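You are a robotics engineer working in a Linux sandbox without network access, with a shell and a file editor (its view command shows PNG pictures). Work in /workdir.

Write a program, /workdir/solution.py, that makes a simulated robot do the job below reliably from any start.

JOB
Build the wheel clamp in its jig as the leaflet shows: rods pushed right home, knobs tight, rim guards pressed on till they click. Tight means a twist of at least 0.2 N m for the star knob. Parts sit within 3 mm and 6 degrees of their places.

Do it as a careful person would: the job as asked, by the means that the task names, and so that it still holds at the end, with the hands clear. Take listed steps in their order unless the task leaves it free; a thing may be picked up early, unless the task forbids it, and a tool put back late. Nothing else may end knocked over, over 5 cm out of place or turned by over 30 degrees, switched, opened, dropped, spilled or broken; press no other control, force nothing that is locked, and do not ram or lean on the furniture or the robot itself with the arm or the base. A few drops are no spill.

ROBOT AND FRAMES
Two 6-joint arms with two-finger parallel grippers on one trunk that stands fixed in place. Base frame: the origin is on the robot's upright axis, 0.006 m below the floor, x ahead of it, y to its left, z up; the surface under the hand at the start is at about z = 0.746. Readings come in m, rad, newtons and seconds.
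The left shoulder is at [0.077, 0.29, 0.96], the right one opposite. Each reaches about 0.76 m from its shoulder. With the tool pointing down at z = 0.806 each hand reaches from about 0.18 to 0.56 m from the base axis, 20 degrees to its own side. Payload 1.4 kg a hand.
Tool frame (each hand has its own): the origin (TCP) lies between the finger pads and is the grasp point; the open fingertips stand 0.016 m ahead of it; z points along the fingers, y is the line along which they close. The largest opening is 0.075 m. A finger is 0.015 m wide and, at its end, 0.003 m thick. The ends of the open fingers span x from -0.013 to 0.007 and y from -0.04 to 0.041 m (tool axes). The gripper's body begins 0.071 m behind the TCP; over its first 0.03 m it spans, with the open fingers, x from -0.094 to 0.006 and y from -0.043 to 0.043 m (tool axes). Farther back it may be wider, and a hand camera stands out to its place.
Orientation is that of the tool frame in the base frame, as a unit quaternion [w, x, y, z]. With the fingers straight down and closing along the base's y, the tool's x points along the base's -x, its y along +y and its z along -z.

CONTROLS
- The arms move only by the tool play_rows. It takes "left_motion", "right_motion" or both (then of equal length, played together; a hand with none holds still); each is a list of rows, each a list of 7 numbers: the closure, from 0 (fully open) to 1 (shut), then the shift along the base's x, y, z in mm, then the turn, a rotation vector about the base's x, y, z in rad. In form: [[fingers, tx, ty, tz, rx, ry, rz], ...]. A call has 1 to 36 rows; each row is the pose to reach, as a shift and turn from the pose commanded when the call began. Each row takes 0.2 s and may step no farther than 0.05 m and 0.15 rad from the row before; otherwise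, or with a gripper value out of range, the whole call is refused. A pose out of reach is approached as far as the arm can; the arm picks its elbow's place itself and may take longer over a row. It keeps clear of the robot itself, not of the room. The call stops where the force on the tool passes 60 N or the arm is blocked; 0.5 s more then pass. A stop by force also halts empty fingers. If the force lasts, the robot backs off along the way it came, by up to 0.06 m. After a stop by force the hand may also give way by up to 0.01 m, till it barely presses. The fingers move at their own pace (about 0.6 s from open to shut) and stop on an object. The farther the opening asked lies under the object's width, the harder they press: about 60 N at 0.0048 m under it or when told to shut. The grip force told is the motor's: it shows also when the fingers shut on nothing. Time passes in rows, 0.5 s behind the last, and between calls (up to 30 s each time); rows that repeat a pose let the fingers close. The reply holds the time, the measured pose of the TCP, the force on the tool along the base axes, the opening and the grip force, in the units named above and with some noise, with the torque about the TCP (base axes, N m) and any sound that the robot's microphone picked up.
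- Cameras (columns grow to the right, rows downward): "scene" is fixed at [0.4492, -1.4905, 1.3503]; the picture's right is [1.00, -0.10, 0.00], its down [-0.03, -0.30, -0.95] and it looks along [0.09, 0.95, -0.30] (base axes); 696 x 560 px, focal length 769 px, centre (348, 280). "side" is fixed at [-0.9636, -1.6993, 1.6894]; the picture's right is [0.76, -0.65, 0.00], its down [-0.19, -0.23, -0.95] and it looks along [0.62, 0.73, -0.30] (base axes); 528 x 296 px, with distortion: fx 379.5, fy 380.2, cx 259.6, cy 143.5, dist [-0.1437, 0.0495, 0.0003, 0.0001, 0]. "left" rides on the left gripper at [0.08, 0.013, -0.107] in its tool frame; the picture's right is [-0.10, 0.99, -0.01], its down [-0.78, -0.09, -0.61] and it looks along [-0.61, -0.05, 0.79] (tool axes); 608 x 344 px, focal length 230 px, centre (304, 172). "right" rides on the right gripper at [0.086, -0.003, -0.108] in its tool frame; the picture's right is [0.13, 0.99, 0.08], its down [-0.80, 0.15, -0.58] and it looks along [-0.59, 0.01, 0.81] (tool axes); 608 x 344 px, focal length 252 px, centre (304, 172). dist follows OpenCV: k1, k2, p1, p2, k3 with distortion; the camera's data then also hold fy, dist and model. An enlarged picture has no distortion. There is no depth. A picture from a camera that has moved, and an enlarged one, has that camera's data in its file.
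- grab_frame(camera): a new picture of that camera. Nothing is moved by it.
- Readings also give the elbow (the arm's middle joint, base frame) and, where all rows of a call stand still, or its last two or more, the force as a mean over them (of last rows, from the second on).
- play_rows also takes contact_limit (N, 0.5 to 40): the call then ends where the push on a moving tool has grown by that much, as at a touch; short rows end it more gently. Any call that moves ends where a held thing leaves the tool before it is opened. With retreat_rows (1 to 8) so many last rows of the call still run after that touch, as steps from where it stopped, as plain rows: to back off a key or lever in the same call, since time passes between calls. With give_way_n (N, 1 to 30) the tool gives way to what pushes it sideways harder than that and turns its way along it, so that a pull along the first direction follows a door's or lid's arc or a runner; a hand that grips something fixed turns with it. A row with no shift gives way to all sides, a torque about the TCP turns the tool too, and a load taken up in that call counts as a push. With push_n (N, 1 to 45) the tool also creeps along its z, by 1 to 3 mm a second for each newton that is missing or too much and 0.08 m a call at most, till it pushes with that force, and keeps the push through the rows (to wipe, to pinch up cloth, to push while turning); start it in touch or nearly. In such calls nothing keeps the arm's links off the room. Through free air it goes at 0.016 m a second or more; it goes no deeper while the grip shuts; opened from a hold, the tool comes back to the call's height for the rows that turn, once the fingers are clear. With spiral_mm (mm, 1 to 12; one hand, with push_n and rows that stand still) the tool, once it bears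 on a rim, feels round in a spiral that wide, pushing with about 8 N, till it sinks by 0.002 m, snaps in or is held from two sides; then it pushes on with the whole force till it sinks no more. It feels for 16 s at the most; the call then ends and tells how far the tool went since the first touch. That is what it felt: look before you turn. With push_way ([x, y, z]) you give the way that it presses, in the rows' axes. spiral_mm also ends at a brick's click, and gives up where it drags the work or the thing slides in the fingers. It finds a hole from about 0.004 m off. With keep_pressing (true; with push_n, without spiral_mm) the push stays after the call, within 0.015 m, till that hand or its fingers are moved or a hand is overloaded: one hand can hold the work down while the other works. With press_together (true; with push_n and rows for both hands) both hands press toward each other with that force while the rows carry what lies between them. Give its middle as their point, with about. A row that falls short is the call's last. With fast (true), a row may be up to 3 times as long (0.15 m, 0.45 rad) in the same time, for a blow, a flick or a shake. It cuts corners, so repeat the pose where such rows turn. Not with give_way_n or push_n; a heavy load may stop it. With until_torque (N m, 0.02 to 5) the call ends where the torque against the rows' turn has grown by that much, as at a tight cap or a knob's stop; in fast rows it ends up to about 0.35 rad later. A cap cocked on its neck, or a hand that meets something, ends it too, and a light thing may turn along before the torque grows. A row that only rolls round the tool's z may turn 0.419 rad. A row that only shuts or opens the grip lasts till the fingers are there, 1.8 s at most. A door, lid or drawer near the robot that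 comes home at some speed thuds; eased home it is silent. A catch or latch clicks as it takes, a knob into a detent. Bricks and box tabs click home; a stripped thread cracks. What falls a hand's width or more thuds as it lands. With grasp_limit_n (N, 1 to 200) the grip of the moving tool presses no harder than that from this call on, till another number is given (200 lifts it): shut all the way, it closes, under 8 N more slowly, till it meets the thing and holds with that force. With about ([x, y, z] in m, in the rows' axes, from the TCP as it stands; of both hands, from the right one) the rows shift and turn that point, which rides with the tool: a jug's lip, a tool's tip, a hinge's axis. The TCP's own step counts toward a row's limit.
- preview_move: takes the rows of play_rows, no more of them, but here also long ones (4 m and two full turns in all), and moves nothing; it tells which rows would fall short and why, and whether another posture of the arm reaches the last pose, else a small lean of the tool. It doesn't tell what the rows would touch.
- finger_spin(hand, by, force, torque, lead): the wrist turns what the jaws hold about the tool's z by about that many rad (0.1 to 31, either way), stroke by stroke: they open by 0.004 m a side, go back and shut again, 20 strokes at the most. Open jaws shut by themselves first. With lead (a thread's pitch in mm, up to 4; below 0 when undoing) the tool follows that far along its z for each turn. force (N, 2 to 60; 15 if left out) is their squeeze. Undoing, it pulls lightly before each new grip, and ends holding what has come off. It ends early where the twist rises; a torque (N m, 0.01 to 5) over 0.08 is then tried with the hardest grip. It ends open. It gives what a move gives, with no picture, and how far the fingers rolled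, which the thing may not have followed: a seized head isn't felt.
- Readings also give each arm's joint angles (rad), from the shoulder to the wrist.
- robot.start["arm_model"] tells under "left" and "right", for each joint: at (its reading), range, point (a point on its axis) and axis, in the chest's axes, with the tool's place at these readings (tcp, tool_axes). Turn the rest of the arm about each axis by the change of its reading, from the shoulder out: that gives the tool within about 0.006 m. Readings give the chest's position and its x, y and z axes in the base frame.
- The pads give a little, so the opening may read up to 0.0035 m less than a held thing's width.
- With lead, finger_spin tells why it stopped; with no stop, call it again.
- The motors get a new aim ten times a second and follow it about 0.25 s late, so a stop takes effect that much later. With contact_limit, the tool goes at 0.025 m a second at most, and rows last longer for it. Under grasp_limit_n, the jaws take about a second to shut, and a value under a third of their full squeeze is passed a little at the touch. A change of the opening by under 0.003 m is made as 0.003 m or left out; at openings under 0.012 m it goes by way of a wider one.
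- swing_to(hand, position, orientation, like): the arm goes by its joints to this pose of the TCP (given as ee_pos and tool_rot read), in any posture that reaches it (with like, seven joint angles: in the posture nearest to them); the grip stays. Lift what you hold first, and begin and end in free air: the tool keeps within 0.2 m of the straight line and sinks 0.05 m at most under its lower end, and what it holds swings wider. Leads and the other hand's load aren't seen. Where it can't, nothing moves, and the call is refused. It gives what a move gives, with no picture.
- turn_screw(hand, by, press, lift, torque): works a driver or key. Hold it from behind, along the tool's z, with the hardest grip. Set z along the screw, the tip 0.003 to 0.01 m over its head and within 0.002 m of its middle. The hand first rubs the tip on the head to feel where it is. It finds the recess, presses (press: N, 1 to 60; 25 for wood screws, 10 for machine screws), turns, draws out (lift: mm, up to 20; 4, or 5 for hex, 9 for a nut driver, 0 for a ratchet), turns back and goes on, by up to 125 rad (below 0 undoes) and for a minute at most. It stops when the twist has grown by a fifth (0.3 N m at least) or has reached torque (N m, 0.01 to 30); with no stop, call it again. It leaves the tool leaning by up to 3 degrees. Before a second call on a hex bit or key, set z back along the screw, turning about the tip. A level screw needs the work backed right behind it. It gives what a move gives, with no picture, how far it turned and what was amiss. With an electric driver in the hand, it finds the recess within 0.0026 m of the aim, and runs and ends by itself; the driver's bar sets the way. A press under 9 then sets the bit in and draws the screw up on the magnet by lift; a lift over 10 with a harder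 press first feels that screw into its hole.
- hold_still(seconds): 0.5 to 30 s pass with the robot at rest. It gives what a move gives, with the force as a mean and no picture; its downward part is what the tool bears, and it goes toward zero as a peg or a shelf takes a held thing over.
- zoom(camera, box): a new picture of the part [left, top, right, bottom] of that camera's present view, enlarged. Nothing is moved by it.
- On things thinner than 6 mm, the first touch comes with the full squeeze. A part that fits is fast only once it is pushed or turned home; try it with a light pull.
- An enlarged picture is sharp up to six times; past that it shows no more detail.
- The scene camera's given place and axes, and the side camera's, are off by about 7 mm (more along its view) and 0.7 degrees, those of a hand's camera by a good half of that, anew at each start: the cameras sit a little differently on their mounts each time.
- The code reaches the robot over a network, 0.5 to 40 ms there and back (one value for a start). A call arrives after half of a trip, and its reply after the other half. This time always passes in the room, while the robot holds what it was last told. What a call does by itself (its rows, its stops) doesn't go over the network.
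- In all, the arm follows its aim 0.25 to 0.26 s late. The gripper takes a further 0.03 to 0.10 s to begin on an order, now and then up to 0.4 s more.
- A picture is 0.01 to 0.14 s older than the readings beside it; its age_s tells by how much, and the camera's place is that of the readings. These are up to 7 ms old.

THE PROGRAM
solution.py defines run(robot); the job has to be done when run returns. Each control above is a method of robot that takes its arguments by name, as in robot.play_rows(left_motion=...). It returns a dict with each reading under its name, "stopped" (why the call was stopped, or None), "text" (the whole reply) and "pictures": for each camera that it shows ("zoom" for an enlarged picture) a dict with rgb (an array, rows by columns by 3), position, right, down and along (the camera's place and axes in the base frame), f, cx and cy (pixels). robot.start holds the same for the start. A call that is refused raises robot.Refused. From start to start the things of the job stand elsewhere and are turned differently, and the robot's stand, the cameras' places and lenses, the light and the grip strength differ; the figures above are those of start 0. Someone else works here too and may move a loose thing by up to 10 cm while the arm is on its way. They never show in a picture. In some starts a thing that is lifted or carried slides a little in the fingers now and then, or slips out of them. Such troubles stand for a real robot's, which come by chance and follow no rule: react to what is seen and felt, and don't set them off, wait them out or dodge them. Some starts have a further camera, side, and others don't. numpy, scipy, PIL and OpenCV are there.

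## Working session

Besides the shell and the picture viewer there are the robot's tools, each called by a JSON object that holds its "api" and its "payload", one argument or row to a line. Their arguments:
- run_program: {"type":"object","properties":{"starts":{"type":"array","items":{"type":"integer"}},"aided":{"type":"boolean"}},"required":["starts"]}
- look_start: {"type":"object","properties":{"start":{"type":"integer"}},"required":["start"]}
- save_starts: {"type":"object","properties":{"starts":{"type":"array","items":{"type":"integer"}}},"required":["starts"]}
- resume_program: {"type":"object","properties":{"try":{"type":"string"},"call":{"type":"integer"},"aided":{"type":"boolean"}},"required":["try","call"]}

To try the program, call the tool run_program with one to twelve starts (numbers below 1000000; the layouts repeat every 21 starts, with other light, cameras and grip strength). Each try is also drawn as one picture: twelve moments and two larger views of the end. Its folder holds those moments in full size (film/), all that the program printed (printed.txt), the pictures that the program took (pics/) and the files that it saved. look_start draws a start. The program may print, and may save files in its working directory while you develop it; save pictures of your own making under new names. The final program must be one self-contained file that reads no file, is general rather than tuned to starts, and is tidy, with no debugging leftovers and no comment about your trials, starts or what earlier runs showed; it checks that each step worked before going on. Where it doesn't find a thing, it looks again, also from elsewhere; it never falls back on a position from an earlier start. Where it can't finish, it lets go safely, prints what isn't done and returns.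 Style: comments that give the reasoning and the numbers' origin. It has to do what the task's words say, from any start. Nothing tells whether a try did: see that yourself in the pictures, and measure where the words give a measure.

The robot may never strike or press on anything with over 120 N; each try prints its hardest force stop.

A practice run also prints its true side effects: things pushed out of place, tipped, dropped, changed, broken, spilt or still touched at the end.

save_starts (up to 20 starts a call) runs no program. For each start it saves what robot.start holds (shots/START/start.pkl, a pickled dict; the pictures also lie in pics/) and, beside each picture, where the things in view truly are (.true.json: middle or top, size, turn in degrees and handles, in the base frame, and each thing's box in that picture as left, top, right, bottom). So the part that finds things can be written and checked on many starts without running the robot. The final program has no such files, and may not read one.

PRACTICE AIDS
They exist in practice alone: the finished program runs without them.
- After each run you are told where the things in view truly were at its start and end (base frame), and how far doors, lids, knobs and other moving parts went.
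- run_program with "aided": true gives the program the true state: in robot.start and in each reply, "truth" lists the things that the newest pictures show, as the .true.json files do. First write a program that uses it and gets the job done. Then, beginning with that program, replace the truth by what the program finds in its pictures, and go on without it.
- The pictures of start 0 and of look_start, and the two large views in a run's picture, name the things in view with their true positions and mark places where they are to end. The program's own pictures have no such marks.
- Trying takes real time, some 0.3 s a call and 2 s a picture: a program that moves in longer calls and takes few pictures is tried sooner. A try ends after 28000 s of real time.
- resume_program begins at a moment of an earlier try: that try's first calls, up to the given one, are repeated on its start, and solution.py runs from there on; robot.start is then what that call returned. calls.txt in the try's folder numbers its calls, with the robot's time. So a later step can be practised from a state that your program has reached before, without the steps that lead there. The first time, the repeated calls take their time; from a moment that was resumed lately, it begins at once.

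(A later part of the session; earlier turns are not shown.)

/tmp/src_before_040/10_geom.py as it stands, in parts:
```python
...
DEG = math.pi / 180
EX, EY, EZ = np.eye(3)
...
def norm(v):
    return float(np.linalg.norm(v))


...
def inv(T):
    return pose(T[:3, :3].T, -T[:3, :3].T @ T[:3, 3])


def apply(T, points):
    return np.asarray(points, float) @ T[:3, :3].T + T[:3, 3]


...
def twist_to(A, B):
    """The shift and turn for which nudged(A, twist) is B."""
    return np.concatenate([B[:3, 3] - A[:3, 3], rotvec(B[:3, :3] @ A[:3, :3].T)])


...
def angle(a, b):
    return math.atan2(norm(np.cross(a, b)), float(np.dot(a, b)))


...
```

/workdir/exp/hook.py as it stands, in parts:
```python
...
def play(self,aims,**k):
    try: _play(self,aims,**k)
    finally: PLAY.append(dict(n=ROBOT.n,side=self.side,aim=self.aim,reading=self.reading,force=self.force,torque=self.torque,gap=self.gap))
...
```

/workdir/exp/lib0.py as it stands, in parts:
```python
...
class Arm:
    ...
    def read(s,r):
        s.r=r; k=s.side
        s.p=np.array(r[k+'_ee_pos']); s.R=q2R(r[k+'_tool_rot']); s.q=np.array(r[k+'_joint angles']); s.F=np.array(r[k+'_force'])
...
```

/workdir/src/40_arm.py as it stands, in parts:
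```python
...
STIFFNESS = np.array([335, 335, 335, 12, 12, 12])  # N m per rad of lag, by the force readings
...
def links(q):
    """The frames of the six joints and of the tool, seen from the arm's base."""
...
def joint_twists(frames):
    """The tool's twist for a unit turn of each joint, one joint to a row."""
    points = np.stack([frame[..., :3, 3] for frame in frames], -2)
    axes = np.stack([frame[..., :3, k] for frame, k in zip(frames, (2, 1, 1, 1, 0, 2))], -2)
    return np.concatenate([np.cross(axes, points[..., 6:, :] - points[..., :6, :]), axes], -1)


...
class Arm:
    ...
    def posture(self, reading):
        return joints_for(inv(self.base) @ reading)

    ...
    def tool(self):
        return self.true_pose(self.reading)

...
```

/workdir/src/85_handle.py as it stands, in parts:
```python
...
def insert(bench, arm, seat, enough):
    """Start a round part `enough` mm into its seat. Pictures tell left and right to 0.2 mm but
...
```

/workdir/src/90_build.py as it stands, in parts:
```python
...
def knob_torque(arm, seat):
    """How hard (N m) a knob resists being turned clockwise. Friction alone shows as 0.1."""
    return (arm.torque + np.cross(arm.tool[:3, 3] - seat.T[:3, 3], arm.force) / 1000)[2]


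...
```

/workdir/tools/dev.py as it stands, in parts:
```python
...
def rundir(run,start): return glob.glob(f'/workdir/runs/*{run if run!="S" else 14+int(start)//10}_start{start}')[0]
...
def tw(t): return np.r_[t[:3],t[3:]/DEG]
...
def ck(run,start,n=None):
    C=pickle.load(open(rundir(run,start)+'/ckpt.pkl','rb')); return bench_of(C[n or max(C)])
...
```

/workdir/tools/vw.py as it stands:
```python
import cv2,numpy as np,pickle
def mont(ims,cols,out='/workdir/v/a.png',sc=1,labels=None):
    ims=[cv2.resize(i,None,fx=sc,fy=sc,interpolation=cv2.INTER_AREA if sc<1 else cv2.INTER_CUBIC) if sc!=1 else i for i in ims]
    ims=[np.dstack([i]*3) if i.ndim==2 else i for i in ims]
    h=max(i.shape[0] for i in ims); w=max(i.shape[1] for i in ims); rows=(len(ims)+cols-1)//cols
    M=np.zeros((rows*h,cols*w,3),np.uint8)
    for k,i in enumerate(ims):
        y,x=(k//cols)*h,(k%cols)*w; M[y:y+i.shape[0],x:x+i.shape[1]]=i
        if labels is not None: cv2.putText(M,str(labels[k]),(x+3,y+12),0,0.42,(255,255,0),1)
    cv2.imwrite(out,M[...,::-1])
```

View /workdir/runs/049_start48/film.png

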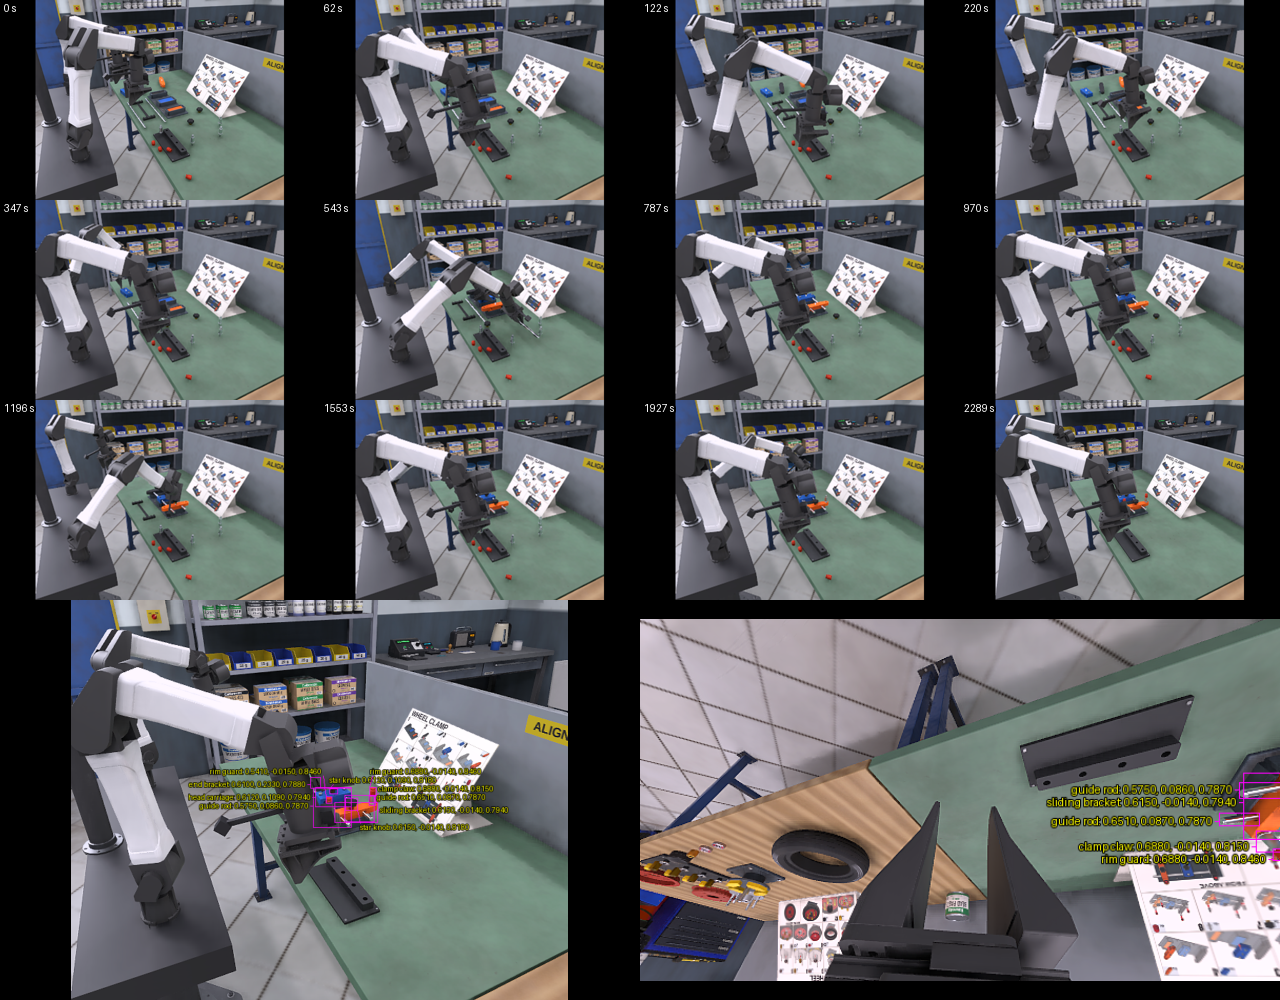

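```bash
cd /workdir && tools/lg 049 52 660 790 '' 130 | grep -v '#' | head -70; tools/pf 049 52 700 745
```

```text
[661] host 0.56 243 [-0.38 0.82 1.32 -0.22 -0.51 -0.18] slidi
[671] host 0.55 240 [-1.24 1.36 1.25 -0.24 -0.9 -0.09] slidi
[681] host 0.56 240 [-1.23 1.36 1.13 -0.25 -0.75 -0.18] slidi
[691] host 0.57 241 [-1.25 0.99 1.48 -0.17 -0.78 -0.24] slidi
[701] host 0.55 239 [-1.15 1.13 0.88 -0.32 -0.75 -0.19] slidi
[711] host 0.54 240 [-1.32 1.23 1.29 -0.31 -0.75 -0.16] slidi
[719] TROUBLE the right arm did not get there (stopped in row 4 (right hand): the held thing left the tool; the commanded pose is 
[723] host 0.59 233 [-1.7 1.46 0.22 0.58 -0.35 0.28] slidi
[727] TROUBLE the right arm did not get there (stopped in row 6 (right hand): the held thing left the tool; the commanded pose is 
[731] host 0.63 252 [-0.5 0.5 1.33 0.29 -0.38 0.27] slidi
[736] TROUBLE the right arm did not get there (stopped in row 6 (right hand): the held thing left the tool; the commanded pose is 
[740] host 0.64 249 [-1.13 0.44 1.39 0.3 -0.7 0.1 ] slidi
[745] TROUBLE the right arm did not get there (stopped in row 6 (right hand): the held thing left the tool; the commanded pose is 
[749] host 0.62 251 [-0.88 0.35 1.13 0.26 -0.71 0.1 ] slidi
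[754] TROUBLE the right arm did not get there (stopped in row 6 (right hand): the held thing left the tool; the commanded pose is 
[758] host 0.60 248 [-1.74 0.57 0.8 0.31 -0.54 0.2 ] slidi
[763] tight? 0.665510493402449 7.396967819712833 None
[767] host 0.63 233 [0.13 -0.34 0.69 0.69 -0.04 -0.23] slidi
[767] seated 0.49 [-0.07 -0.46 1.81 -0.73 0.22 0.21] None
[767] CKPT star knob of the sliding bracket
[767] move clamp claw [569. -220. 770.] right 8.1 45 45 to far claw of the end bracket
[770] locate clamp claw 0.37 319 [-1.02 -2.54 0.23 0. 0. 0. ] dz 0.2 None
[774] locate clamp claw 0.38 326 [-0.06 2.68 1.19 0. 0. 0. ] dz 1.4 None
[777] locate clamp claw 0.40 325 [0.27 -0.37 -0.71 0. 0. 0. ] dz 0.7 None
[781] hold 0.40 293 [15.67 -0.28 10.63 1.13 -2.66 -0.88] gap 14.8
[783] hold 0.51 301 [-0.38 -0.07 0.72 0.12 1.63 0.02] gap 14.8
[784] hold 0.52 302 [0.23 -0. -0.2 0. -0.42 0.02] gap 14.8
[784] host 0.52 258 [0.87 -1.15 -0.15 0.69 0.25 -0.01] end b
[784] miss across -0.32 along 8.56 [-10.35 2.19 -1.49 0.43]
[786] hold 0.49 302 [-0.09 -0.01 0.15 -0.05 0.37 0.06] gap 14.8
[786] host 0.53 240 [1.82 -0.8 1.1 1. 0.27 0.02] end b
[786] miss across -0.55 along 5.44 [0.8 1.55 -1.45 0.17]
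[788] hold 0.49 302 [0.18 -0.03 -0.21 -0.15 -0.02 0.11] gap 14.8
[788] host 0.51 251 [1.58 -1.03 1.44 0.96 0.32 0.13] end b
[788] miss across 0.46 along 1.35 [0.75 0.18 -0.42 0.04]
[790] hold 0.52 304 [0.08 -0.01 -0.18 0.04 0.05 -0.04] gap 14.8
[790] host 0.53 252 [0.9 -0.2 0.82 0.91 0.23 0.03] end b
[790] miss across 0.33 along 0.19 [0.5 -0.07 -0.16 -0.07]
700 r [438.5 -95.6 835. ] lag [-1.4 -1.  -0.8] F [-2.3 -2.7 -0.4] gap 48.0
702 r [441.2 -94.5 836.3] lag [1.3 0.1 0.5] F [4.8 3.8 2.5] gap 31.2
703 r [441.6 -96.3 835.1] lag [ 0.9 -1.3  3.3] F [-2.7 -1.4  3.3] gap 31.2
704 r [442.  -97.2 835.5] lag [ 1.  -1.2  3.4] F [-3.5 -1.3  1.6] gap 31.2
705 r [441.6 -98.1 835.1] lag [ 0.7 -1.2  2.8] F [-1.5 -1.   4.6] gap 31.2
706 r [441.1 -98.3 835.3] lag [ 0.6 -0.7  2.8] F [4.4 2.  7.1] gap 30.8
707 r [440.6 -98.8 835.2] lag [ 0.8 -0.9  2.6] F [3.1 1.2 4.4] gap 30.8
708 r [439.7 -98.3 834.7] lag [ 0.7 -0.6  2.2] F [4.5 0.7 5. ] gap 31.2
709 r [439.7 -97.9 834.9] lag [ 0.7 -0.2  2.4] F [ 0.1 -0.2  0. ] gap 48.0
710 r [440.6 -95.7 833.2] lag [ 0.6 -1.3 -1.4] F [4.  1.7 0. ] gap 48.0
712 r [441.1 -94.8 834.2] lag [ 1.1 -0.4 -0.4] F [1.2 1.1 1.8] gap 30.8
713 r [441.6 -96.5 833.8] lag [ 1.1 -1.6  2.2] F [-3.5 -1.6  0.3] gap 31.2
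714 r [441.6 -97.4 834.1] lag [ 0.8 -1.5  2.2] F [-0.4 -0.9  1.6] gap 30.8
715 r [441.3 -98.6 834.1] lag [ 0.6 -1.8  2. ] F [3.5 1.5 5.5] gap 31.2
716 r [440.5 -98.9 834.1] lag [ 0.2 -1.4  1.8] F [6.2 2.9 4.7] gap 31.2
717 r [ 444.6 -100.4  834.3] lag [ 5.  -2.6  1.9] F [6.  0.6 6.3] gap 34.4
718 r [ 444.5 -100.6  834.1] lag [ 4.9 -2.8  1.7] F [5.9 0.9 7.2] gap 34.0
719 r [ 455.4 -113.1  833.3] lag [0. 0. 0.] F [-1.1 -0.3  0.6] gap 0.0
720 r [ 455.1 -112.2  832.8] lag [-0.3  0.9 -0.5] F [-1.8 -1.1 -0.6] gap 14.0
721 r [ 455.1 -111.8  871.2] lag [-0.3  1.3 -2.1] F [ 2.3  1.  -0.4] gap 14.0
722 r [441.  -94.  857.2] lag [-0.5  2.   0.4] F [-3.4 -2.3  0.3] gap 48.0
724 r [438.3 -95.6 840.4] lag [-1.9  1.1  0.8] F [2.  1.6 0.3] gap 48.0
725 r [440.5 -94.6 840.1] lag [0.3 2.1 0.5] F [-4.4 -3.4  0. ] gap 30.8
726 r [442.2 -87.8 838.1] lag [1.9 7.4 1.5] F [-2.8 -0.6  4.4] gap 29.2
727 r [455.5 -79.5 835.4] lag [0. 0. 0.] F [-1.2 -1.  -1. ] gap 0.0
728 r [453.  -80.6 835. ] lag [-2.5 -1.1 -0.4] F [ 2.5  2.3 -0.2] gap 14.0
729 r [451.8 -82.5 874.4] lag [-3.7 -3.  -1. ] F [-0.2 -0.2 -1. ] gap 14.0
730 r [437.4 -99.9 856.8] lag [-4.1 -3.9  0. ] F [2.9 1.7 0. ] gap 48.0
732 r [440.4 -96.5 842.6] lag [-4.4 -4.6  1.8] F [-1.3 -1.1  2.1] gap 48.0
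733 r [441.3 -95.8 840.9] lag [-3.7 -4.6  1.5] F [ 0.5 -0.4  0.4] gap 48.0
734 r [441.1 -95.5 840.1] lag [-3.9 -4.3  0.7] F [-3.6 -3.4  0.1] gap 30.8
735 r [441.4 -92.  839.9] lag [-0.1  4.   2.2] F [-2.2  0.1  2.5] gap 33.2
736 r [456.5 -80.3 838.2] lag [0. 0. 0.] F [2.8 1.8 0.2] gap 0.0
737 r [454.  -82.4 838.6] lag [-2.5 -2.1  0.4] F [0.2 0.5 1. ] gap 14.0
738 r [451.9 -84.1 876.1] lag [-4.6 -3.8 -2.1] F [ 1.2 -0.3 -1.3] gap 14.0
739 r [ 436.4 -101.1  855.6] lag [-5.1 -5.1 -1.2] F [ 2.3  1.2 -0.5] gap 48.0
741 r [441.1 -96.5 843.9] lag [ 1.3 -0.7  2.8] F [-2.6 -1.7  0.4] gap 48.0
742 r [440.7 -94.5 841.5] lag [1.9 0.3 3.7] F [ 1.  -1.1  1.2] gap 48.0
743 r [440.3 -94.4 840.3] lag [1.5 0.4 2.5] F [ 0.6 -0.3  0.5] gap 30.8
744 r [442.6 -90.2 840.2] lag [1.9 5.9 2.5] F [-4.8  1.2  0.7] gap 30.8
745 r [456.  -79.4 838.3] lag [0. 0. 0.] F [ 1.5  1.4 -0.6] gap 0.0
```

```bash
cd /workdir && cat > /tmp/t9.py <<'EOF'
import sys; sys.path.insert(0,'/workdir/tools')
from dev import *
import re
def rows(run,start,a,z,seatk):
    b=ck(run,start); PL=pickle.load(open(rundir(run,start)+'/play.pkl','rb')); seat=b.seats[seatk]
    for p in PL:
        if a<=p['n']<=z and p['gap']<45:
            arm=b.arms[p['side']=='left']; arm.reading,arm.force,arm.torque=p['reading'],p['force'],p['torque']
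            print(p['n'],p['side'][0],'kt %.2f'%knob_torque(arm,seat),'gap %.1f'%p['gap'],'lagrot',tw(twist_to(p['aim'],p['reading']))[3:],'knob in tool',apply(inv(arm.tool)@seat.T,21*EZ),'tilt %.0f'%(angle(arm.tool[:3,2],-EZ)/DEG),p['force'])
if __name__=='__main__': rows('049',52,712,765,6)
EOF
python3 /tmp/t9.py; grep -a -h 'tight?' runs/04[3-9]*/printed.txt | awk '{printf "%.2f/%.1f ", $4,$5}'
```

```text
712 r kt 0.03 gap 30.8 lagrot [-0.07  0.01 -0.23] knob in tool [ 1.85  0.04 12.33] tilt 1 [1.2 1.1 1.8]
713 r kt 0.05 gap 31.2 lagrot [-0.33 -0.15  0.49] knob in tool [ 0.68 -0.4  11.73] tilt 1 [-3.5 -1.6  0.3]
714 r kt 0.04 gap 30.8 lagrot [-0.56 -0.03  0.31] knob in tool [ 0.35 -0.46 11.75] tilt 1 [-0.4 -0.9  1.6]
715 r kt 0.05 gap 31.2 lagrot [-0.28 -0.08  0.47] knob in tool [-0.09  0.   11.49] tilt 1 [3.5 1.5 5.5]
716 r kt 0.25 gap 31.2 lagrot [-0.18 -0.41  1.43] knob in tool [-0.32  0.15 11.32] tilt 1 [6.2 2.9 4.7]
717 r kt 0.59 gap 34.4 lagrot [-0.32 -1.52  2.75] knob in tool [ 4.73 -0.79 11.29] tilt 2 [6.  0.6 6.3]
718 r kt 0.49 gap 34.0 lagrot [-0.35 -1.63  2.64] knob in tool [ 4.76 -0.58 11.09] tilt 2 [5.9 0.9 7.2]
719 r kt -0.00 gap 0.0 lagrot [0. 0. 0.] knob in tool [21.59  2.74  8.36] tilt 6 [-1.1 -0.3  0.6]
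720 r kt -0.01 gap 14.0 lagrot [ 0.29  0.15 -0.1 ] knob in tool [20.73  2.14  8.05] tilt 6 [-1.8 -1.1 -0.6]
721 r kt 0.07 gap 14.0 lagrot [0.32 0.26 0.01] knob in tool [24.26  1.76 46.25] tilt 6 [ 2.3  1.  -0.4]
725 r kt -0.02 gap 30.8 lagrot [-0.82 -0.31 -0.06] knob in tool [ 2.33 -0.4  18.22] tilt 1 [-4.4 -3.4  0. ]
726 r kt 0.04 gap 29.2 lagrot [ 0.73 -0.43  0.36] knob in tool [ 9.89 -0.4  15.63] tilt 2 [-2.8 -0.6  4.4]
727 r kt -0.00 gap 0.0 lagrot [0. 0. 0.] knob in tool [23.86  0.96 10.68] tilt 5 [-1.2 -1.  -1. ]
728 r kt -0.01 gap 14.0 lagrot [-0.33  0.34  0.11] knob in tool [21.45 -0.48 10.7 ] tilt 5 [ 2.5  2.3 -0.2]
729 r kt 0.01 gap 14.0 lagrot [-0.66  0.95 -0.03] knob in tool [22.35 -0.38 50.33] tilt 4 [-0.2 -0.2 -1. ]
734 r kt 0.01 gap 30.8 lagrot [-1.22 -0.33 -0.14] knob in tool [ 1.22 -0.26 18.22] tilt 1 [-3.6 -3.4  0.1]
735 r kt 0.05 gap 33.2 lagrot [ 0.61 -0.65  1.5 ] knob in tool [ 5.58 -0.73 17.65] tilt 1 [-2.2  0.1  2.5]
736 r kt -0.03 gap 0.0 lagrot [0. 0. 0.] knob in tool [24.23  2.2  12.98] tilt 6 [2.8 1.8 0.2]
737 r kt 0.03 gap 14.0 lagrot [-0.65  0.7  -0.04] knob in tool [20.99  1.24 14.1 ] tilt 5 [0.2 0.5 1. ]
738 r kt -0.02 gap 14.0 lagrot [-1.08  1.24 -0.02] knob in tool [21.78  0.34 51.88] tilt 5 [ 1.2 -0.3 -1.3]
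743 r kt -0.02 gap 30.8 lagrot [-0.18 -0.3   0.44] knob in tool [ 2.47 -0.43 18.45] tilt 1 [ 0.6 -0.3  0.5]
744 r kt 0.04 gap 30.8 lagrot [ 1.41 -0.18  1.04] knob in tool [ 7.71  0.23 17.75] tilt 2 [-4.8  1.2  0.7]
745 r kt -0.03 gap 0.0 lagrot [0. 0. 0.] knob in tool [24.6   1.44 13.27] tilt 6 [ 1.5  1.4 -0.6]
746 r kt -0.01 gap 14.0 lagrot [-0.38  0.45 -0.05] knob in tool [22.23 -0.07 13.95] tilt 5 [ 2.   1.9 -0.9]
747 r kt 0.05 gap 14.0 lagrot [-0.61  0.84  0.12] knob in tool [24.78 -0.51 53.09] tilt 5 [-2.8 -2.3 -1.9]
752 r kt -0.00 gap 30.8 lagrot [-1.17 -0.51 -0.  ] knob in tool [ 2.27  0.11 18.03] tilt 1 [0.2 0.8 0.8]
753 r kt 0.07 gap 31.2 lagrot [ 1.19 -0.88  0.62] knob in tool [ 7.27 -0.31 17.31] tilt 2 [-3.8  0.8  2.8]
754 r kt 0.11 gap 7.2 lagrot [0. 0. 0.] knob in tool [22.33  1.05 14.09] tilt 5 [-5.2 -1.2 -0.5]
755 r kt -0.02 gap 20.8 lagrot [ 0.52 -0.24  0.01] knob in tool [25.01  0.43 14.39] tilt 6 [-0.3 -0.8 -0.2]
756 r kt 0.01 gap 20.8 lagrot [-0.53  0.5  -0.05] knob in tool [21.56  1.55 53.84] tilt 5 [-2.5 -0.2 -1.4]
760 r kt -0.02 gap 30.8 lagrot [-0.76 -0.75 -0.05] knob in tool [ 0.37 -0.52 19.33] tilt 1 [-3.  -3.  -1.1]
761 r kt 0.48 gap 35.2 lagrot [-1.85 -0.79  3.2 ] knob in tool [-5.84 -0.33 18.2 ] tilt 2 [-2.7 -3.2  1.8]
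762 r kt 0.49 gap 34.8 lagrot [-1.93 -0.87  3.19] knob in tool [-5.86 -0.2  18.3 ] tilt 2 [2.3 0.8 5.5]
763 r kt 0.67 gap 34.8 lagrot [-0.06 -0.59  4.63] knob in tool [-7.59 -0.36 19.29] tilt 3 [1.2 2.2 1.6]
764 r kt 0.20 gap 34.8 lagrot [ 0.22 -0.55  1.32] knob in tool [-7.04 -0.44 19.74] tilt 3 [5.6 3.6 3.4]
0.46/0.1 0.84/0.1 0.55/0.4 0.94/1.3 0.30/1.3 0.95/1.3 0.73/1.3 0.29/1.4 0.78/0.9 0.82/0.8 0.24/1.2 0.85/1.2 0.70/0.1 1.04/0.0 0.44/1.3 0.50/0.8 0.82/0.8 0.83/1.1 1.17/0.7 0.71/1.1 0.32/1.0 0.56/0.5 0.26/0.9 0.69/0.9 0.96/-0.8 1.11/-1.2 1.11/-0.7 0.78/0.9 0.90/0.2 1.01/0.4 0.66/0.4 1.06/-1.0 0.80/-1.4 0.87/-0.1 0.98/-0.3 0.89/1.0 0.27/0.8 0.84/0.8 0.38/-0.8 1.17/-1.3 0.28/-1.2 1.00/-1.2 0.47/-0.3 0.68/-0.7 0.98/-0.7 0.76/1.4 0.67/7.4 0.84/0.0 0.88/-0.2 
```

```bash
cd /workdir && tools/ins 049; tools/lg 049 44 1085 1135 '' 130 | grep -v '#' | head -44; tools/lg 049 44 1209 1275 'move|CKPT|MISS' 130; tools/show 049 44 1100-1135 3 0.8
```

```text
20 914 r t20 ncsb -1.4,-1.5,-1 -0.9,0.1,-4 -8.3,0.9,-2 | -0.8,0.2,-0 0.2,2.1,-4 -0.3,-0.2,-10
43 1041 l t35 rgfceb -1.0,-2.3,1 -1.8,3.4,-1 -2.2,5.6,-1 | -0.8,0.4,-2 -0.7,1.6,-5 -0.5,-2.8,-9
44 1079 r t5 ncsb 0.7,-1.5,0 -0.4,-3.1,-1 6.8,-3.6,1 | -0.5,0.0,-1 -0.9,1.6,-5 -4.0,0.6,-1 | -1.4,-3.6,1 -1.3,-3.1,-1 -1.4,-3.8,-1 | -0.2,0.1,-1 -0.2,2.1,-5 -3.1,0.1,-4 | -1.0,-0.6,-0 -0.6,1.7,-5 -3.1,-0.3,-1 | 0.8,-4.3,1 | -1.9,1.1,1 -0.4,1.9,-5 -2.8,0.3,-1 | 
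48 1295 r t55 rgfcsb -0.8,-0.7,0 -1.0,5.4,-2 -2.9,7.5,-4 | -0.9,0.6,-0 -1.0,3.8,-1 -1.2,4.2,-1 | 1.0,-1.5,1 0.9,1.8,-2 1.4,-1.2,-13
52 767 r t45 fceb 1.1,-1.3,-2 0.9,1.8,0 1.2,-7.9,-18 | -0.1,-4.5,2 | -0.6,-8.7,-2 2.5,-3.6,-1 1.2,-1.6,-8
52 837 r t5 fcsb -1.5,-2.1,0 -1.4,-1.8,-2 -5.0,-0.5,-2 | -0.3,0.1,-2 -0.0,0.7,-5 0.1,2.3,-12
52 960 l t25 rgfceb -0.6,-1.7,0 0.8,2.7,-2 1.9,0.7,-2 | 0.7,-0.8,-1 0.8,2.0,-5 2.0,-0.1,-8
55 804 l t0 fceb -1.0,-1.5,0 -1.0,-1.0,-1 -4.3,1.8,-1 | 0.7,-0.4,-1 0.1,1.3,-4 -0.0,3.3,-10
[1085] locate clamp claw 0.43 290 [0.31 -0.78 0.17 0. 0. 0. ] dz 3.0 None
[1088] locate clamp claw 0.43 292 [-0.52 -0.33 -1.15 0. 0. 0. ] dz 1.8 None
[1092] hold 0.43 153 [-1.57 0.02 -0.76 -0.46 0.3 0.03] gap 14.7
[1095] hold 0.44 155 [-0.05 0.03 0.12 -0.03 -0.08 0.27] gap 14.7
[1096] hold 0.43 155 [0.16 -0.01 -0.19 0.04 -0.05 0.19] gap 14.7
[1096] host 0.56 307 [2.47 -0.65 1.29 0.3 -0.14 -0.35] slidi
[1096] miss across 3.64 along -2.60 [-12.86 -0.79 -1.5 -0.05]
[1098] hold 0.44 153 [-0.15 -0.02 0.16 -0.04 0.16 0.23] gap 14.7
[1098] host 0.53 273 [1.4 1.08 2.25 0.11 -0.17 -0.1 ] slidi
[1098] miss across -1.85 along -0.62 [-1.17 0.09 -0.85 0.29]
[1100] hold 0.40 154 [-0.04 -0.01 0.08 -0.01 -0.05 -0.04] gap 14.7
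[1100] host 0.53 257 [0.86 1.96 2.21 0.08 -0.17 -0.03] slidi
[1100] miss across -1.01 along 1.28 [-1.48 -0.03 -0.07 0.02]
[1102] hold 0.42 155 [0.05 0.01 -0.05 0. -0.03 0.29] gap 14.7
[1102] host 0.52 259 [1.38 1.98 2.73 0.05 -0.07 -0.01] slidi
[1102] miss across -1.41 along -0.20 [-0.16 -0.1 -0.01 0.25]
[1104] hold 0.44 154 [0.1 0. -0.1 -0.03 -0.05 0.07] gap 14.7
[1104] host 0.54 260 [1.2 1.61 2.33 0.13 -0.11 0.05] slidi
[1104] miss across -0.02 along 0.00 [-1.38 -0.16 0.05 0.34]
[1105] @ 0.69 -1.47 0.43 behind 5.4 [-0.6 -1.8 -0.3]
[1106] @ 0.37 -1.82 0.10 behind 7.1 [3.3 2.4 4.6]
[1107] @ 0.27 -1.88 -0.73 behind 8.3 [-4.1 -3.4 3.8]
[1108] @ 0.01 -1.98 -1.12 behind 9.9 [0. 0.6 7. ]
[1109] @ -0.42 -3.09 -1.43 behind 11.6 [0.3 1.9 10.1]
[1110] @ -0.59 -3.66 -1.94 behind 13.1 [0.1 2.4 12.5]
[1111] @ -0.56 -1.81 -0.48 pushed [-3.3 -2.9 1. ]
[1112] @ 0.13 0.20 0.20 pushed [3.1 3.5 3. ]
[1113] @ 6.80 -3.61 0.94 pushed [-4.6 -3.8 -1.4]
[1113] MISSED
[1115] hold 0.42 155 [-0.12 0.03 0.14 0.09 0.11 0.27] gap 14.7
[1115] host 0.50 274 [1.51 1.71 2.85 0.28 -0.27 -0.16] slidi
[1115] miss across 0.40 along 1.14 [-4.19 0.15 -0.09 -0.02]
[1117] hold 0.42 153 [0.12 -0.01 -0.19 -0.06 -0.05 0.18] gap 14.7
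[1117] host 0.50 275 [1.34 1.7 2.37 0.23 -0.28 0.05] slidi
[1117] miss across -0.60 along 0.07 [-5.36 0.13 -0.17 0.44]
[1119] hold 0.45 151 [0.14 -0.02 -0.2 -0.02 -0.09 -0.01] gap 14.7
[1119] host 0.54 267 [1.08 1.94 2.34 0.13 -0.26 0.07] slidi
[1119] miss across -0.36 along 0.42 [-1.87 -0.16 0.08 0.38]
[1120] @ -0.51 0.00 -1.43 behind 3.0 [2.8 0.8 -0.8]
[1121] @ -0.59 0.31 -2.64 behind 3.8 [1.9 0.1 -0.2]
[1122] @ -0.57 0.59 -3.75 behind 4.7 [2.6 1.4 -0.7]
[1123] @ -0.68 0.10 -5.14 behind 5.3 [0. 0.9 -0.1]
[1124] @ -1.27 1.31 -5.46 pushed [-3.7 -5. -1.1]
[1125] @ -0.95 1.65 -4.58 pushed [1.7 0.4 0.1]
[1219] move clamp claw [407. 71. 774.] right 3.2 5 5 to near claw of the sliding bracket
[1248] CKPT near claw of the sliding bracket
[1248] move rim guard [339. -192. 762.] left 7.2 25 25 to rim guard on the far claw of the end bracket
```

View /workdir/v/a.png

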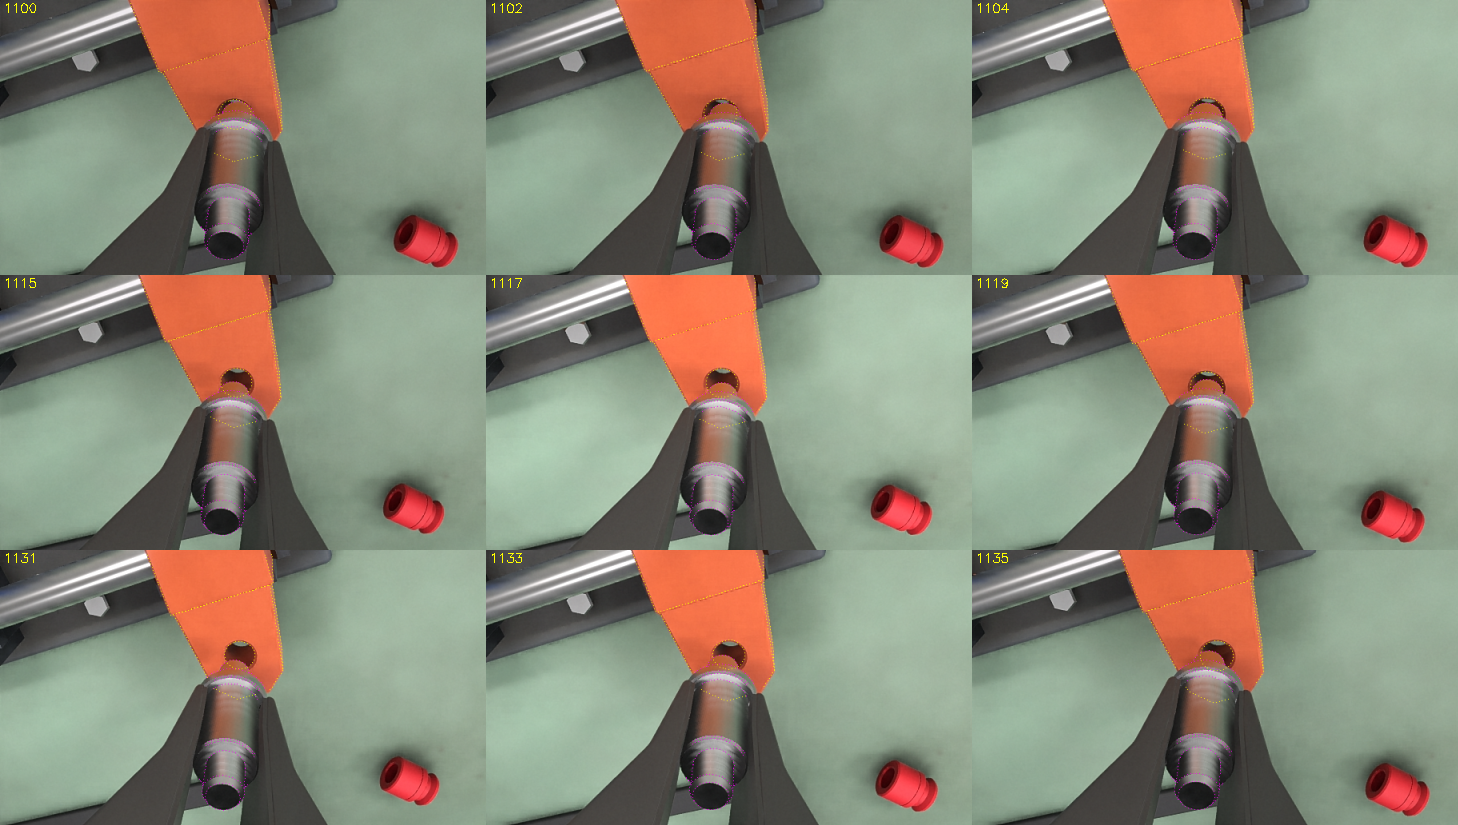

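```bash
cd /workdir && cat > /tmp/t10.py <<'EOF'
import sys; sys.path.insert(0,'/workdir/tools')
from dev import *
for run,start in [('049',s) for s in (20,43,44,48,52,55)]+[('045',29),('045',23)]:
    b=ck(run,start); PL=pickle.load(open(rundir(run,start)+'/play.pkl','rb'))
    for arm in b.arms:
        R=[];N=[]
        for p in PL:
            if p['side']!=arm.side: continue
            q=arm.posture(p['reading']); J=joint_twists(links(q))
            est=arm.base@links(q-J@np.r_[p['force']/1000,p['torque']]/STIFFNESS)[6]
            R.append(tw(twist_to(p['aim'],est))); N.append(p['n'])
        R=np.array(R); k=len(R)//6
        print(start,arm.side[0],' | '.join('%d: '%N[i]+' '.join('%.1f'%x for x in np.median(R[i:i+k],0)[:3]) for i in range(0,6*k,k)),'noise',np.median(np.abs(np.diff(R,axis=0)),0))
EOF
python3 /tmp/t10.py; grep -a '#' runs/049_start44/printed.txt | cut -c1-200 | head
```

```text
20 r 1: 1.9 0.9 -0.5 | 364: -1.1 1.1 -0.1 | 511: 7.7 5.1 -0.2 | 650: -0.7 0.5 -1.4 | 777: 0.4 2.7 -1.4 | 969: 1.4 3.1 -1.9 noise [9.82 4.75 1.66 1.18 2.31 0.42]
20 l 2: 2.1 -0.2 -0.2 | 108: 4.0 -1.6 -0.4 | 198: 2.6 0.1 0.3 | 242: 0.2 2.0 -0.2 | 284: 0.4 0.4 1.3 | 843: 1.5 1.3 -0.8 noise [8.97 4.53 2.54 1.19 2.28 0.29]
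43 r 3: -0.8 1.0 -0.0 | 158: 15.2 6.8 8.0 | 351: 5.3 1.8 0.2 | 418: 15.9 4.7 3.4 | 482: 1.2 1.0 -0.7 | 1033: -0.4 0.2 -1.1 noise [8.99 4.95 3.26 1.28 2.44 0.33]
43 l 1: 1.7 0.3 0.6 | 269: 11.3 -0.6 4.3 | 590: 9.1 1.7 4.1 | 741: 12.5 0.1 6.0 | 852: 3.8 -0.1 3.6 | 984: 3.1 0.6 1.4 noise [11.52  4.77  3.78  1.27  3.06  0.34]
44 r 1: 0.0 0.7 -0.4 | 405: 7.6 1.7 1.3 | 533: 0.7 1.3 -0.6 | 857: 6.4 4.0 3.1 | 971: 0.4 0.1 3.3 | 1181: -0.7 1.5 -1.7 noise [9.23 5.96 3.42 1.62 2.45 0.37]
44 l 2: 5.7 -0.7 1.3 | 233: 2.9 0.7 1.9 | 348: 14.0 -3.6 3.7 | 609: 7.8 2.7 0.9 | 689: 7.0 2.1 1.5 | 1056: 3.5 4.5 -1.1 noise [11.57  4.77  4.04  1.24  2.81  0.42]
48 r 1: 3.2 0.4 0.6 | 385: 15.2 4.3 6.9 | 748: 4.5 0.3 6.8 | 875: 3.1 0.2 3.2 | 1042: 4.0 0.7 2.8 | 1287: 0.2 -0.4 -4.3 noise [11.28  3.52  5.97  0.97  3.02  0.48]
48 l 2: 1.1 -1.1 0.9 | 247: 8.1 -0.1 6.2 | 514: 4.5 2.5 0.7 | 608: 6.7 2.4 2.7 | 695: -0.5 1.5 0.7 | 1100: -1.2 0.2 -0.8 noise [13.84  4.82  5.41  1.28  3.72  0.39]
52 r 1: 2.9 0.6 -0.0 | 316: 4.2 1.7 0.5 | 438: -1.4 -1.1 -0.2 | 670: -0.1 -1.3 0.2 | 775: -0.9 -0.5 -1.6 | 913: 5.1 0.7 -1.7 noise [8.8  3.96 1.68 1.08 2.05 0.35]
52 l 2: 2.9 0.0 0.7 | 187: -0.4 0.7 0.2 | 292: -0.7 -0.7 -0.1 | 506: -0.7 1.3 0.7 | 561: 2.1 -1.3 0.9 | 1015: 0.2 -0.7 0.3 noise [12.8   8.11  2.95  1.85  3.18  0.42]
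55 r 1: 1.8 0.2 0.4 | 301: 2.1 1.2 0.4 | 411: 2.1 2.0 0.7 | 658: 1.1 1.2 -0.0 | 748: 1.5 1.1 0.5 | 954: 1.7 1.7 0.2 noise [8.61 3.79 1.55 0.99 2.15 0.33]
55 l 2: 0.6 1.4 0.4 | 215: -2.2 0.5 1.0 | 504: -2.8 2.9 0.1 | 568: -5.1 3.8 -0.4 | 814: -5.8 2.0 -1.9 | 937: -0.3 -1.3 -0.6 noise [11.41  6.77  1.79  1.76  2.64  0.43]
29 r 1: 1.5 0.5 0.2 | 371: 5.2 0.6 1.3 | 668: 10.7 8.8 4.7 | 782: 4.8 2.9 1.7 | 950: 1.1 -0.6 -0.2 | 1152: 1.9 -0.5 -0.4 noise [10.31  6.83  3.57  1.72  2.62  0.36]
29 l 2: -0.3 -1.3 -0.1 | 209: -1.1 1.2 1.1 | 335: -2.9 1.0 0.1 | 546: -3.0 1.1 -1.2 | 619: 0.7 0.8 -1.7 | 1117: 2.0 0.9 -1.7 noise [10.85  5.29  1.87  1.27  2.62  0.39]
23 r 1: -2.1 -0.5 0.1 | 188: 4.4 1.5 1.7 | 455: 13.5 4.5 1.5 | 524: 5.4 1.1 2.5 | 1022: 6.0 0.1 0.2 | 1141: -1.1 -1.4 -1.0 noise [10.6   4.86  2.92  1.29  2.68  0.28]
23 l 2: 0.4 1.1 -0.1 | 287: 12.0 -0.1 3.7 | 615: 13.7 -3.5 3.6 | 734: 8.4 0.8 1.8 | 885: 3.9 1.8 0.7 | 1017: 0.3 2.0 -0.6 noise [13.07  6.17  5.5   1.61  3.42  0.41]
   #1282 play_rows ['heard: snap']
   #1320 play_rows ['heard: snap']
   #1364 play_rows ['heard: snap']
   #1401 play_rows ['heard: snap']
```

```bash
cd /workdir && cat > /tmp/t11.py <<'EOF'
import sys; sys.path.insert(0,'/workdir/tools')
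from dev import *
for run,start in [('049',s) for s in (20,43,44,48,52,55)]+[('045',29),('045',23)]:
    d=rundir(run,start); PL=pickle.load(open(d+'/play.pkl','rb'))
    if start==20: print(open(d+'/calls.txt').read()[:600])
    for side in ('right','left'):
        R=np.array([np.r_[p['n'],tw(twist_to(p['aim'],p['reading']))] for p in PL if p['side']==side]); k=len(R)//6
        print(start,side[0],' | '.join('%d: '%R[i,0]+' '.join('%.1f'%x for x in np.median(R[i:i+k],0)[1:4]) for i in range(0,6*k,k)))
EOF
python3 /tmp/t11.py; tools/pf 049 44 1078 1128
```

```text
1 2.2 s play_rows
2 6.2 s play_rows
3 6.2 s zoom
4 11.1 s play_rows
5 11.2 s grab_frame
6 11.3 s zoom
7 18.0 s play_rows
8 18.0 s zoom
9 21.2 s play_rows
10 21.2 s zoom
11 26.0 s play_rows
12 26.1 s zoom
13 31.1 s play_rows
14 31.2 s zoom
15 36.5 s play_rows
16 36.5 s zoom
17 41.0 s play_rows
18 41.0 s zoom
19 44.3 s play_rows
20 44.4 s zoom
21 48.8 s play_rows
22 48.8 s zoom
23 55.6 s play_rows
24 55.6 s zoom
25 60.2 s play_rows
26 60.2 s grab_frame
27 60.4 s zoom
28 65.8 s play_rows
29 65.8 s zoom
30 71.2 s play_rows
31 71.2 s zoom
32 75.6 s play_rows
33 75.6 s zoom
34 81.7 s play_rows
35 81
20 r 1: 0.0 0.0 -0.3 | 364: -0.2 -0.3 -0.1 | 511: 0.1 -0.3 0.6 | 650: 0.5 0.3 0.8 | 777: 0.3 1.9 -1.2 | 969: 0.8 2.6 -1.0
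20 l 2: -0.2 0.1 0.0 | 108: 0.6 0.1 0.4 | 198: 0.1 0.8 0.0 | 242: -0.2 1.0 0.6 | 284: 2.0 0.6 1.0 | 843: 1.9 -0.3 1.7
43 r 3: -0.2 0.2 0.8 | 158: -1.1 1.5 -0.9 | 351: -1.9 -0.8 -0.4 | 418: -3.2 -1.4 -1.6 | 482: -2.2 -0.3 -1.0 | 1033: -1.2 -0.5 -0.1
43 l 1: -0.3 0.2 0.4 | 269: -0.2 0.7 1.4 | 590: 0.2 1.6 1.4 | 741: 0.3 2.0 1.3 | 852: 0.3 1.0 2.4 | 984: 0.9 0.8 1.6
44 r 1: -0.0 -0.2 -0.2 | 405: -0.4 -0.6 -0.8 | 533: 0.0 0.4 -0.4 | 857: -0.4 0.5 -0.5 | 971: 2.7 0.5 4.8 | 1181: 1.0 0.2 2.0
44 l 2: -0.0 0.6 0.4 | 233: -0.3 0.1 1.1 | 348: 1.1 2.6 1.4 | 609: 1.3 3.3 0.3 | 689: 1.9 3.4 0.3 | 1056: 2.1 3.7 0.7
48 r 1: 0.2 -0.3 0.2 | 385: -0.9 -0.1 -0.8 | 748: -1.3 0.0 -0.1 | 875: -1.0 0.2 -0.1 | 1042: 2.9 1.0 2.9 | 1287: 0.2 -0.4 -2.0
48 l 2: -1.0 0.1 -0.0 | 247: -1.0 0.5 -0.6 | 514: -0.8 1.4 0.3 | 608: -0.9 2.4 0.7 | 695: -1.5 1.4 -0.2 | 1100: -1.1 -0.6 1.5
52 r 1: -0.2 0.1 -0.7 | 316: -0.9 -0.5 -0.6 | 438: 0.1 -0.3 0.5 | 670: 0.5 -1.0 1.1 | 775: 1.8 0.5 -0.4 | 913: 2.4 0.9 -0.3
52 l 2: 0.0 0.2 0.2 | 187: -0.5 0.8 -0.0 | 292: -0.3 0.0 1.2 | 506: -0.1 0.5 2.6 | 561: 0.7 -0.6 1.9 | 1015: 0.5 -0.7 1.5
55 r 1: 0.1 0.0 0.3 | 301: 0.4 0.1 0.5 | 411: -0.2 0.4 0.3 | 658: 1.0 -0.6 1.5 | 748: 1.2 -0.0 1.7 | 954: 0.9 0.9 0.9
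55 l 2: -0.3 0.2 -0.0 | 215: -0.5 0.4 0.8 | 504: -0.8 0.3 2.2 | 568: -0.6 -0.3 1.4 | 814: -0.0 -0.9 -0.2 | 937: 0.1 -1.2 -0.1
29 r 1: -0.5 -0.6 -0.6 | 371: -0.5 -0.3 -0.5 | 668: -0.6 0.3 0.2 | 782: -0.5 -0.3 0.0 | 950: 0.0 -0.9 0.4 | 1152: 0.3 -0.7 0.7
29 l 2: -0.1 -0.3 0.1 | 209: -0.8 0.6 0.3 | 335: -0.3 0.2 0.6 | 546: -0.1 -0.3 0.5 | 619: 1.0 0.1 -0.4 | 1117: 1.7 0.5 0.9
23 r 1: -0.3 0.2 0.3 | 188: -1.1 -1.0 -0.8 | 455: -1.2 -0.8 -1.4 | 524: -1.1 -0.8 -0.2 | 1022: -0.5 -0.9 0.1 | 1141: -0.6 -0.5 0.3
23 l 2: -0.0 -0.0 0.6 | 287: 0.1 1.1 1.1 | 615: 0.9 2.4 1.1 | 734: 0.7 1.7 0.4 | 885: 0.4 2.0 0.3 | 1017: 0.7 1.6 0.3
1078 l [472.6 246.5 865.7] lag [ 2.7  1.6 -1.8] F [ 0.6 -0.9 -1.8] gap 30.9
1080 l [306.1 414.  960.5] lag [ 1.7  2.6 -0.4] F [2.3 0.2 0.7] gap 30.9
1081 r [ 414.  -454.3  828.7] lag [3.7 0.9 5.4] F [-3.1  1.2 -0.8] gap 30.6
1083 r [ 410.2 -453.7  801.7] lag [3.2 1.4 5.6] F [-2.8  1.1  0.4] gap 30.6
1084 r [ 410.6 -454.2  799.7] lag [3.4 1.2 4.7] F [-2.6  0.9  0. ] gap 30.6
1086 r [ 411.3 -454.7  788.3] lag [4.  1.5 6.3] F [0.3 0.6 1.5] gap 30.6
1087 r [ 410.5 -455.2  785.9] lag [3.5 1.3 5.3] F [ 2.1 -0.3  0.2] gap 30.6
1089 r [ 409.9 -455.8  785. ] lag [2.9 0.7 4.4] F [-1.2  0.6  0. ] gap 15.3
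1090 r [ 410.7 -455.9  785. ] lag [3.7 0.6 4.4] F [ 1.6 -0.3  0.6] gap 14.7
1091 r [ 410.3 -456.   822.7] lag [3.3 0.5 2.1] F [ 0.6 -0.1 -2.4] gap 14.7
1094 r [458.2   7.6 867.6] lag [2.8 2.3 5. ] F [-4.3 -4.5 -1.1] gap 14.7
1097 r [456.9   4.4 853.9] lag [1.7 1.9 0.9] F [ 3.8  4.5 -0.6] gap 14.7
1099 r [457.9   4.9 854. ] lag [2.1 1.4 1.9] F [ 4.2  2.8 -1.6] gap 14.7
1101 r [456.8   5.  853.1] lag [1.6 0.4 2.1] F [ 3.8  4.2 -0.6] gap 14.7
1103 r [457.5   6.3 854. ] lag [1.7 0.8 3.1] F [-1.1 -1.6 -1.5] gap 14.7
1105 r [458.    7.  850.4] lag [2.2 1.5 5.4] F [-0.6 -1.8 -0.3] gap 14.7
1106 r [457.8   6.8 850.1] lag [3.8 0.4 7.1] F [3.3 2.4 4.6] gap 14.7
1107 r [457.5   6.9 849.3] lag [3.9 0.3 8.3] F [-4.1 -3.4  3.8] gap 14.7
1108 r [457.5   6.7 848.9] lag [3.9 0.1 9.9] F [0.  0.6 7. ] gap 14.7
1109 r [458.1   6.  848.6] lag [ 4.5 -0.6 11.6] F [ 0.3  1.9 10.1] gap 14.7
1110 r [458.3   5.7 848.1] lag [ 4.7 -0.9 13.1] F [ 0.1  2.4 12.5] gap 14.7
1111 r [458.3   6.2 849.4] lag [6.9 0.6 8.3] F [-3.3 -2.9  1. ] gap 14.7
1112 r [458.2   7.2 849.9] lag [6.1 0.9 7.1] F [3.1 3.5 3. ] gap 14.7
1113 r [465.   10.9 850.6] lag [4.2 1.3 5. ] F [-4.6 -3.8 -1.4] gap 14.7
1114 r [458.2   6.4 860.8] lag [2.4 0.9 1.9] F [ 4.7  4.  -1.6] gap 14.7
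1116 r [456.4   6.2 858.2] lag [1.5 0.7 2.5] F [ 3.3  3.5 -0.5] gap 14.7
1118 r [456.6   6.3 854.1] lag [1.7 0.4 2.4] F [ 3.2  3.4 -1.5] gap 14.7
1120 r [455.8   7.  848.3] lag [0.9 1.1 3. ] F [ 2.8  0.8 -0.8] gap 14.7
1121 r [455.4   7.1 847.1] lag [2.3 0.4 3.8] F [ 1.9  0.1 -0.2] gap 14.7
1122 r [455.    7.4 846. ] lag [2.3 0.5 4.7] F [ 2.6  1.4 -0.7] gap 14.7
1123 r [455.4   7.1 844.6] lag [2.7 0.2 5.3] F [ 0.   0.9 -0.1] gap 14.7
1124 r [455.7   6.6 844.1] lag [ 7.  -0.3  6.3] F [-3.7 -5.  -1.1] gap 14.7
1125 r [456.7   6.7 844.8] lag [7.1 0.2 7.1] F [1.7 0.4 0.1] gap 14.7
1126 r [460.    5.7 846. ] lag [ 0.5 -3.2  5.3] F [-2.5 -3.4 -1.9] gap 14.7
1127 r [459.5   7.7 845.8] lag [ 2.6 -6.9  5.9] F [-4.8 -6.9 -1.4] gap 14.7
1128 r [458.5   6.1 845.9] lag [12.4  0.4  7.3] F [-2.6 -3.9 -1. ] gap 14.7
```

```bash
cd /workdir && cat > /tmp/t12.py <<'EOF'
import sys; sys.path.insert(0,'/workdir/tools')
from dev import *
A=[];Z=[]
for d in glob.glob('/workdir/runs/04[3-9]_*'):
    PL=pickle.load(open(d+'/play.pkl','rb'))
    if len(PL)<500: continue
    for side in ('right','left'):
        Q=[p for p in PL if p['side']==side]
        for p0,p in zip(Q,Q[1:]):
            if norm((p['aim']-p0['aim'])[:3,3])>60:
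                l=tw(twist_to(p['aim'],p['reading']))
                if p['n']<260: A.append(np.r_[l,p['force']])
                if norm(l)<1e-6: Z.append((d[-6:],side[0],p['n'],p['reading'][:3,3].round().tolist(),round(p['gap'])))
A=np.array(A); print(len(A),A.mean(0),A.std(0),np.percentile(np.linalg.norm(A[:,:3],axis=1),[50,90,99])); print(len(Z)); [print(z) for z in Z[:14]]
print(np.corrcoef(A[:,2],A[:,8])[0,1])
EOF
python3 /tmp/t12.py; grep -n -A4 "def nudged\|def twist_to" src/10_geom.py
```

```text
1732 [-0.08  0.05 -0.14 -0.01  0.06  0.03 -0.44 -0.06 -0.24] [1.31 0.93 1.36 0.27 0.36 0.26 2.9  1.7  1.08] [1.44 2.65 8.07]
1
('tart11', 'l', 1167, [664.0, 46.0, 861.0], 17)
0.20699320419443448
68:def nudged(T, twist):
69-    return pose(rot(twist[3:]) @ T[:3, :3], T[:3, 3] + twist[:3])
70-
71-
72:def twist_to(A, B):
73-    """The shift and turn for which nudged(A, twist) is B."""
74-    return np.concatenate([B[:3, 3] - A[:3, 3], rotvec(B[:3, :3] @ A[:3, :3].T)])
75-
76-
```

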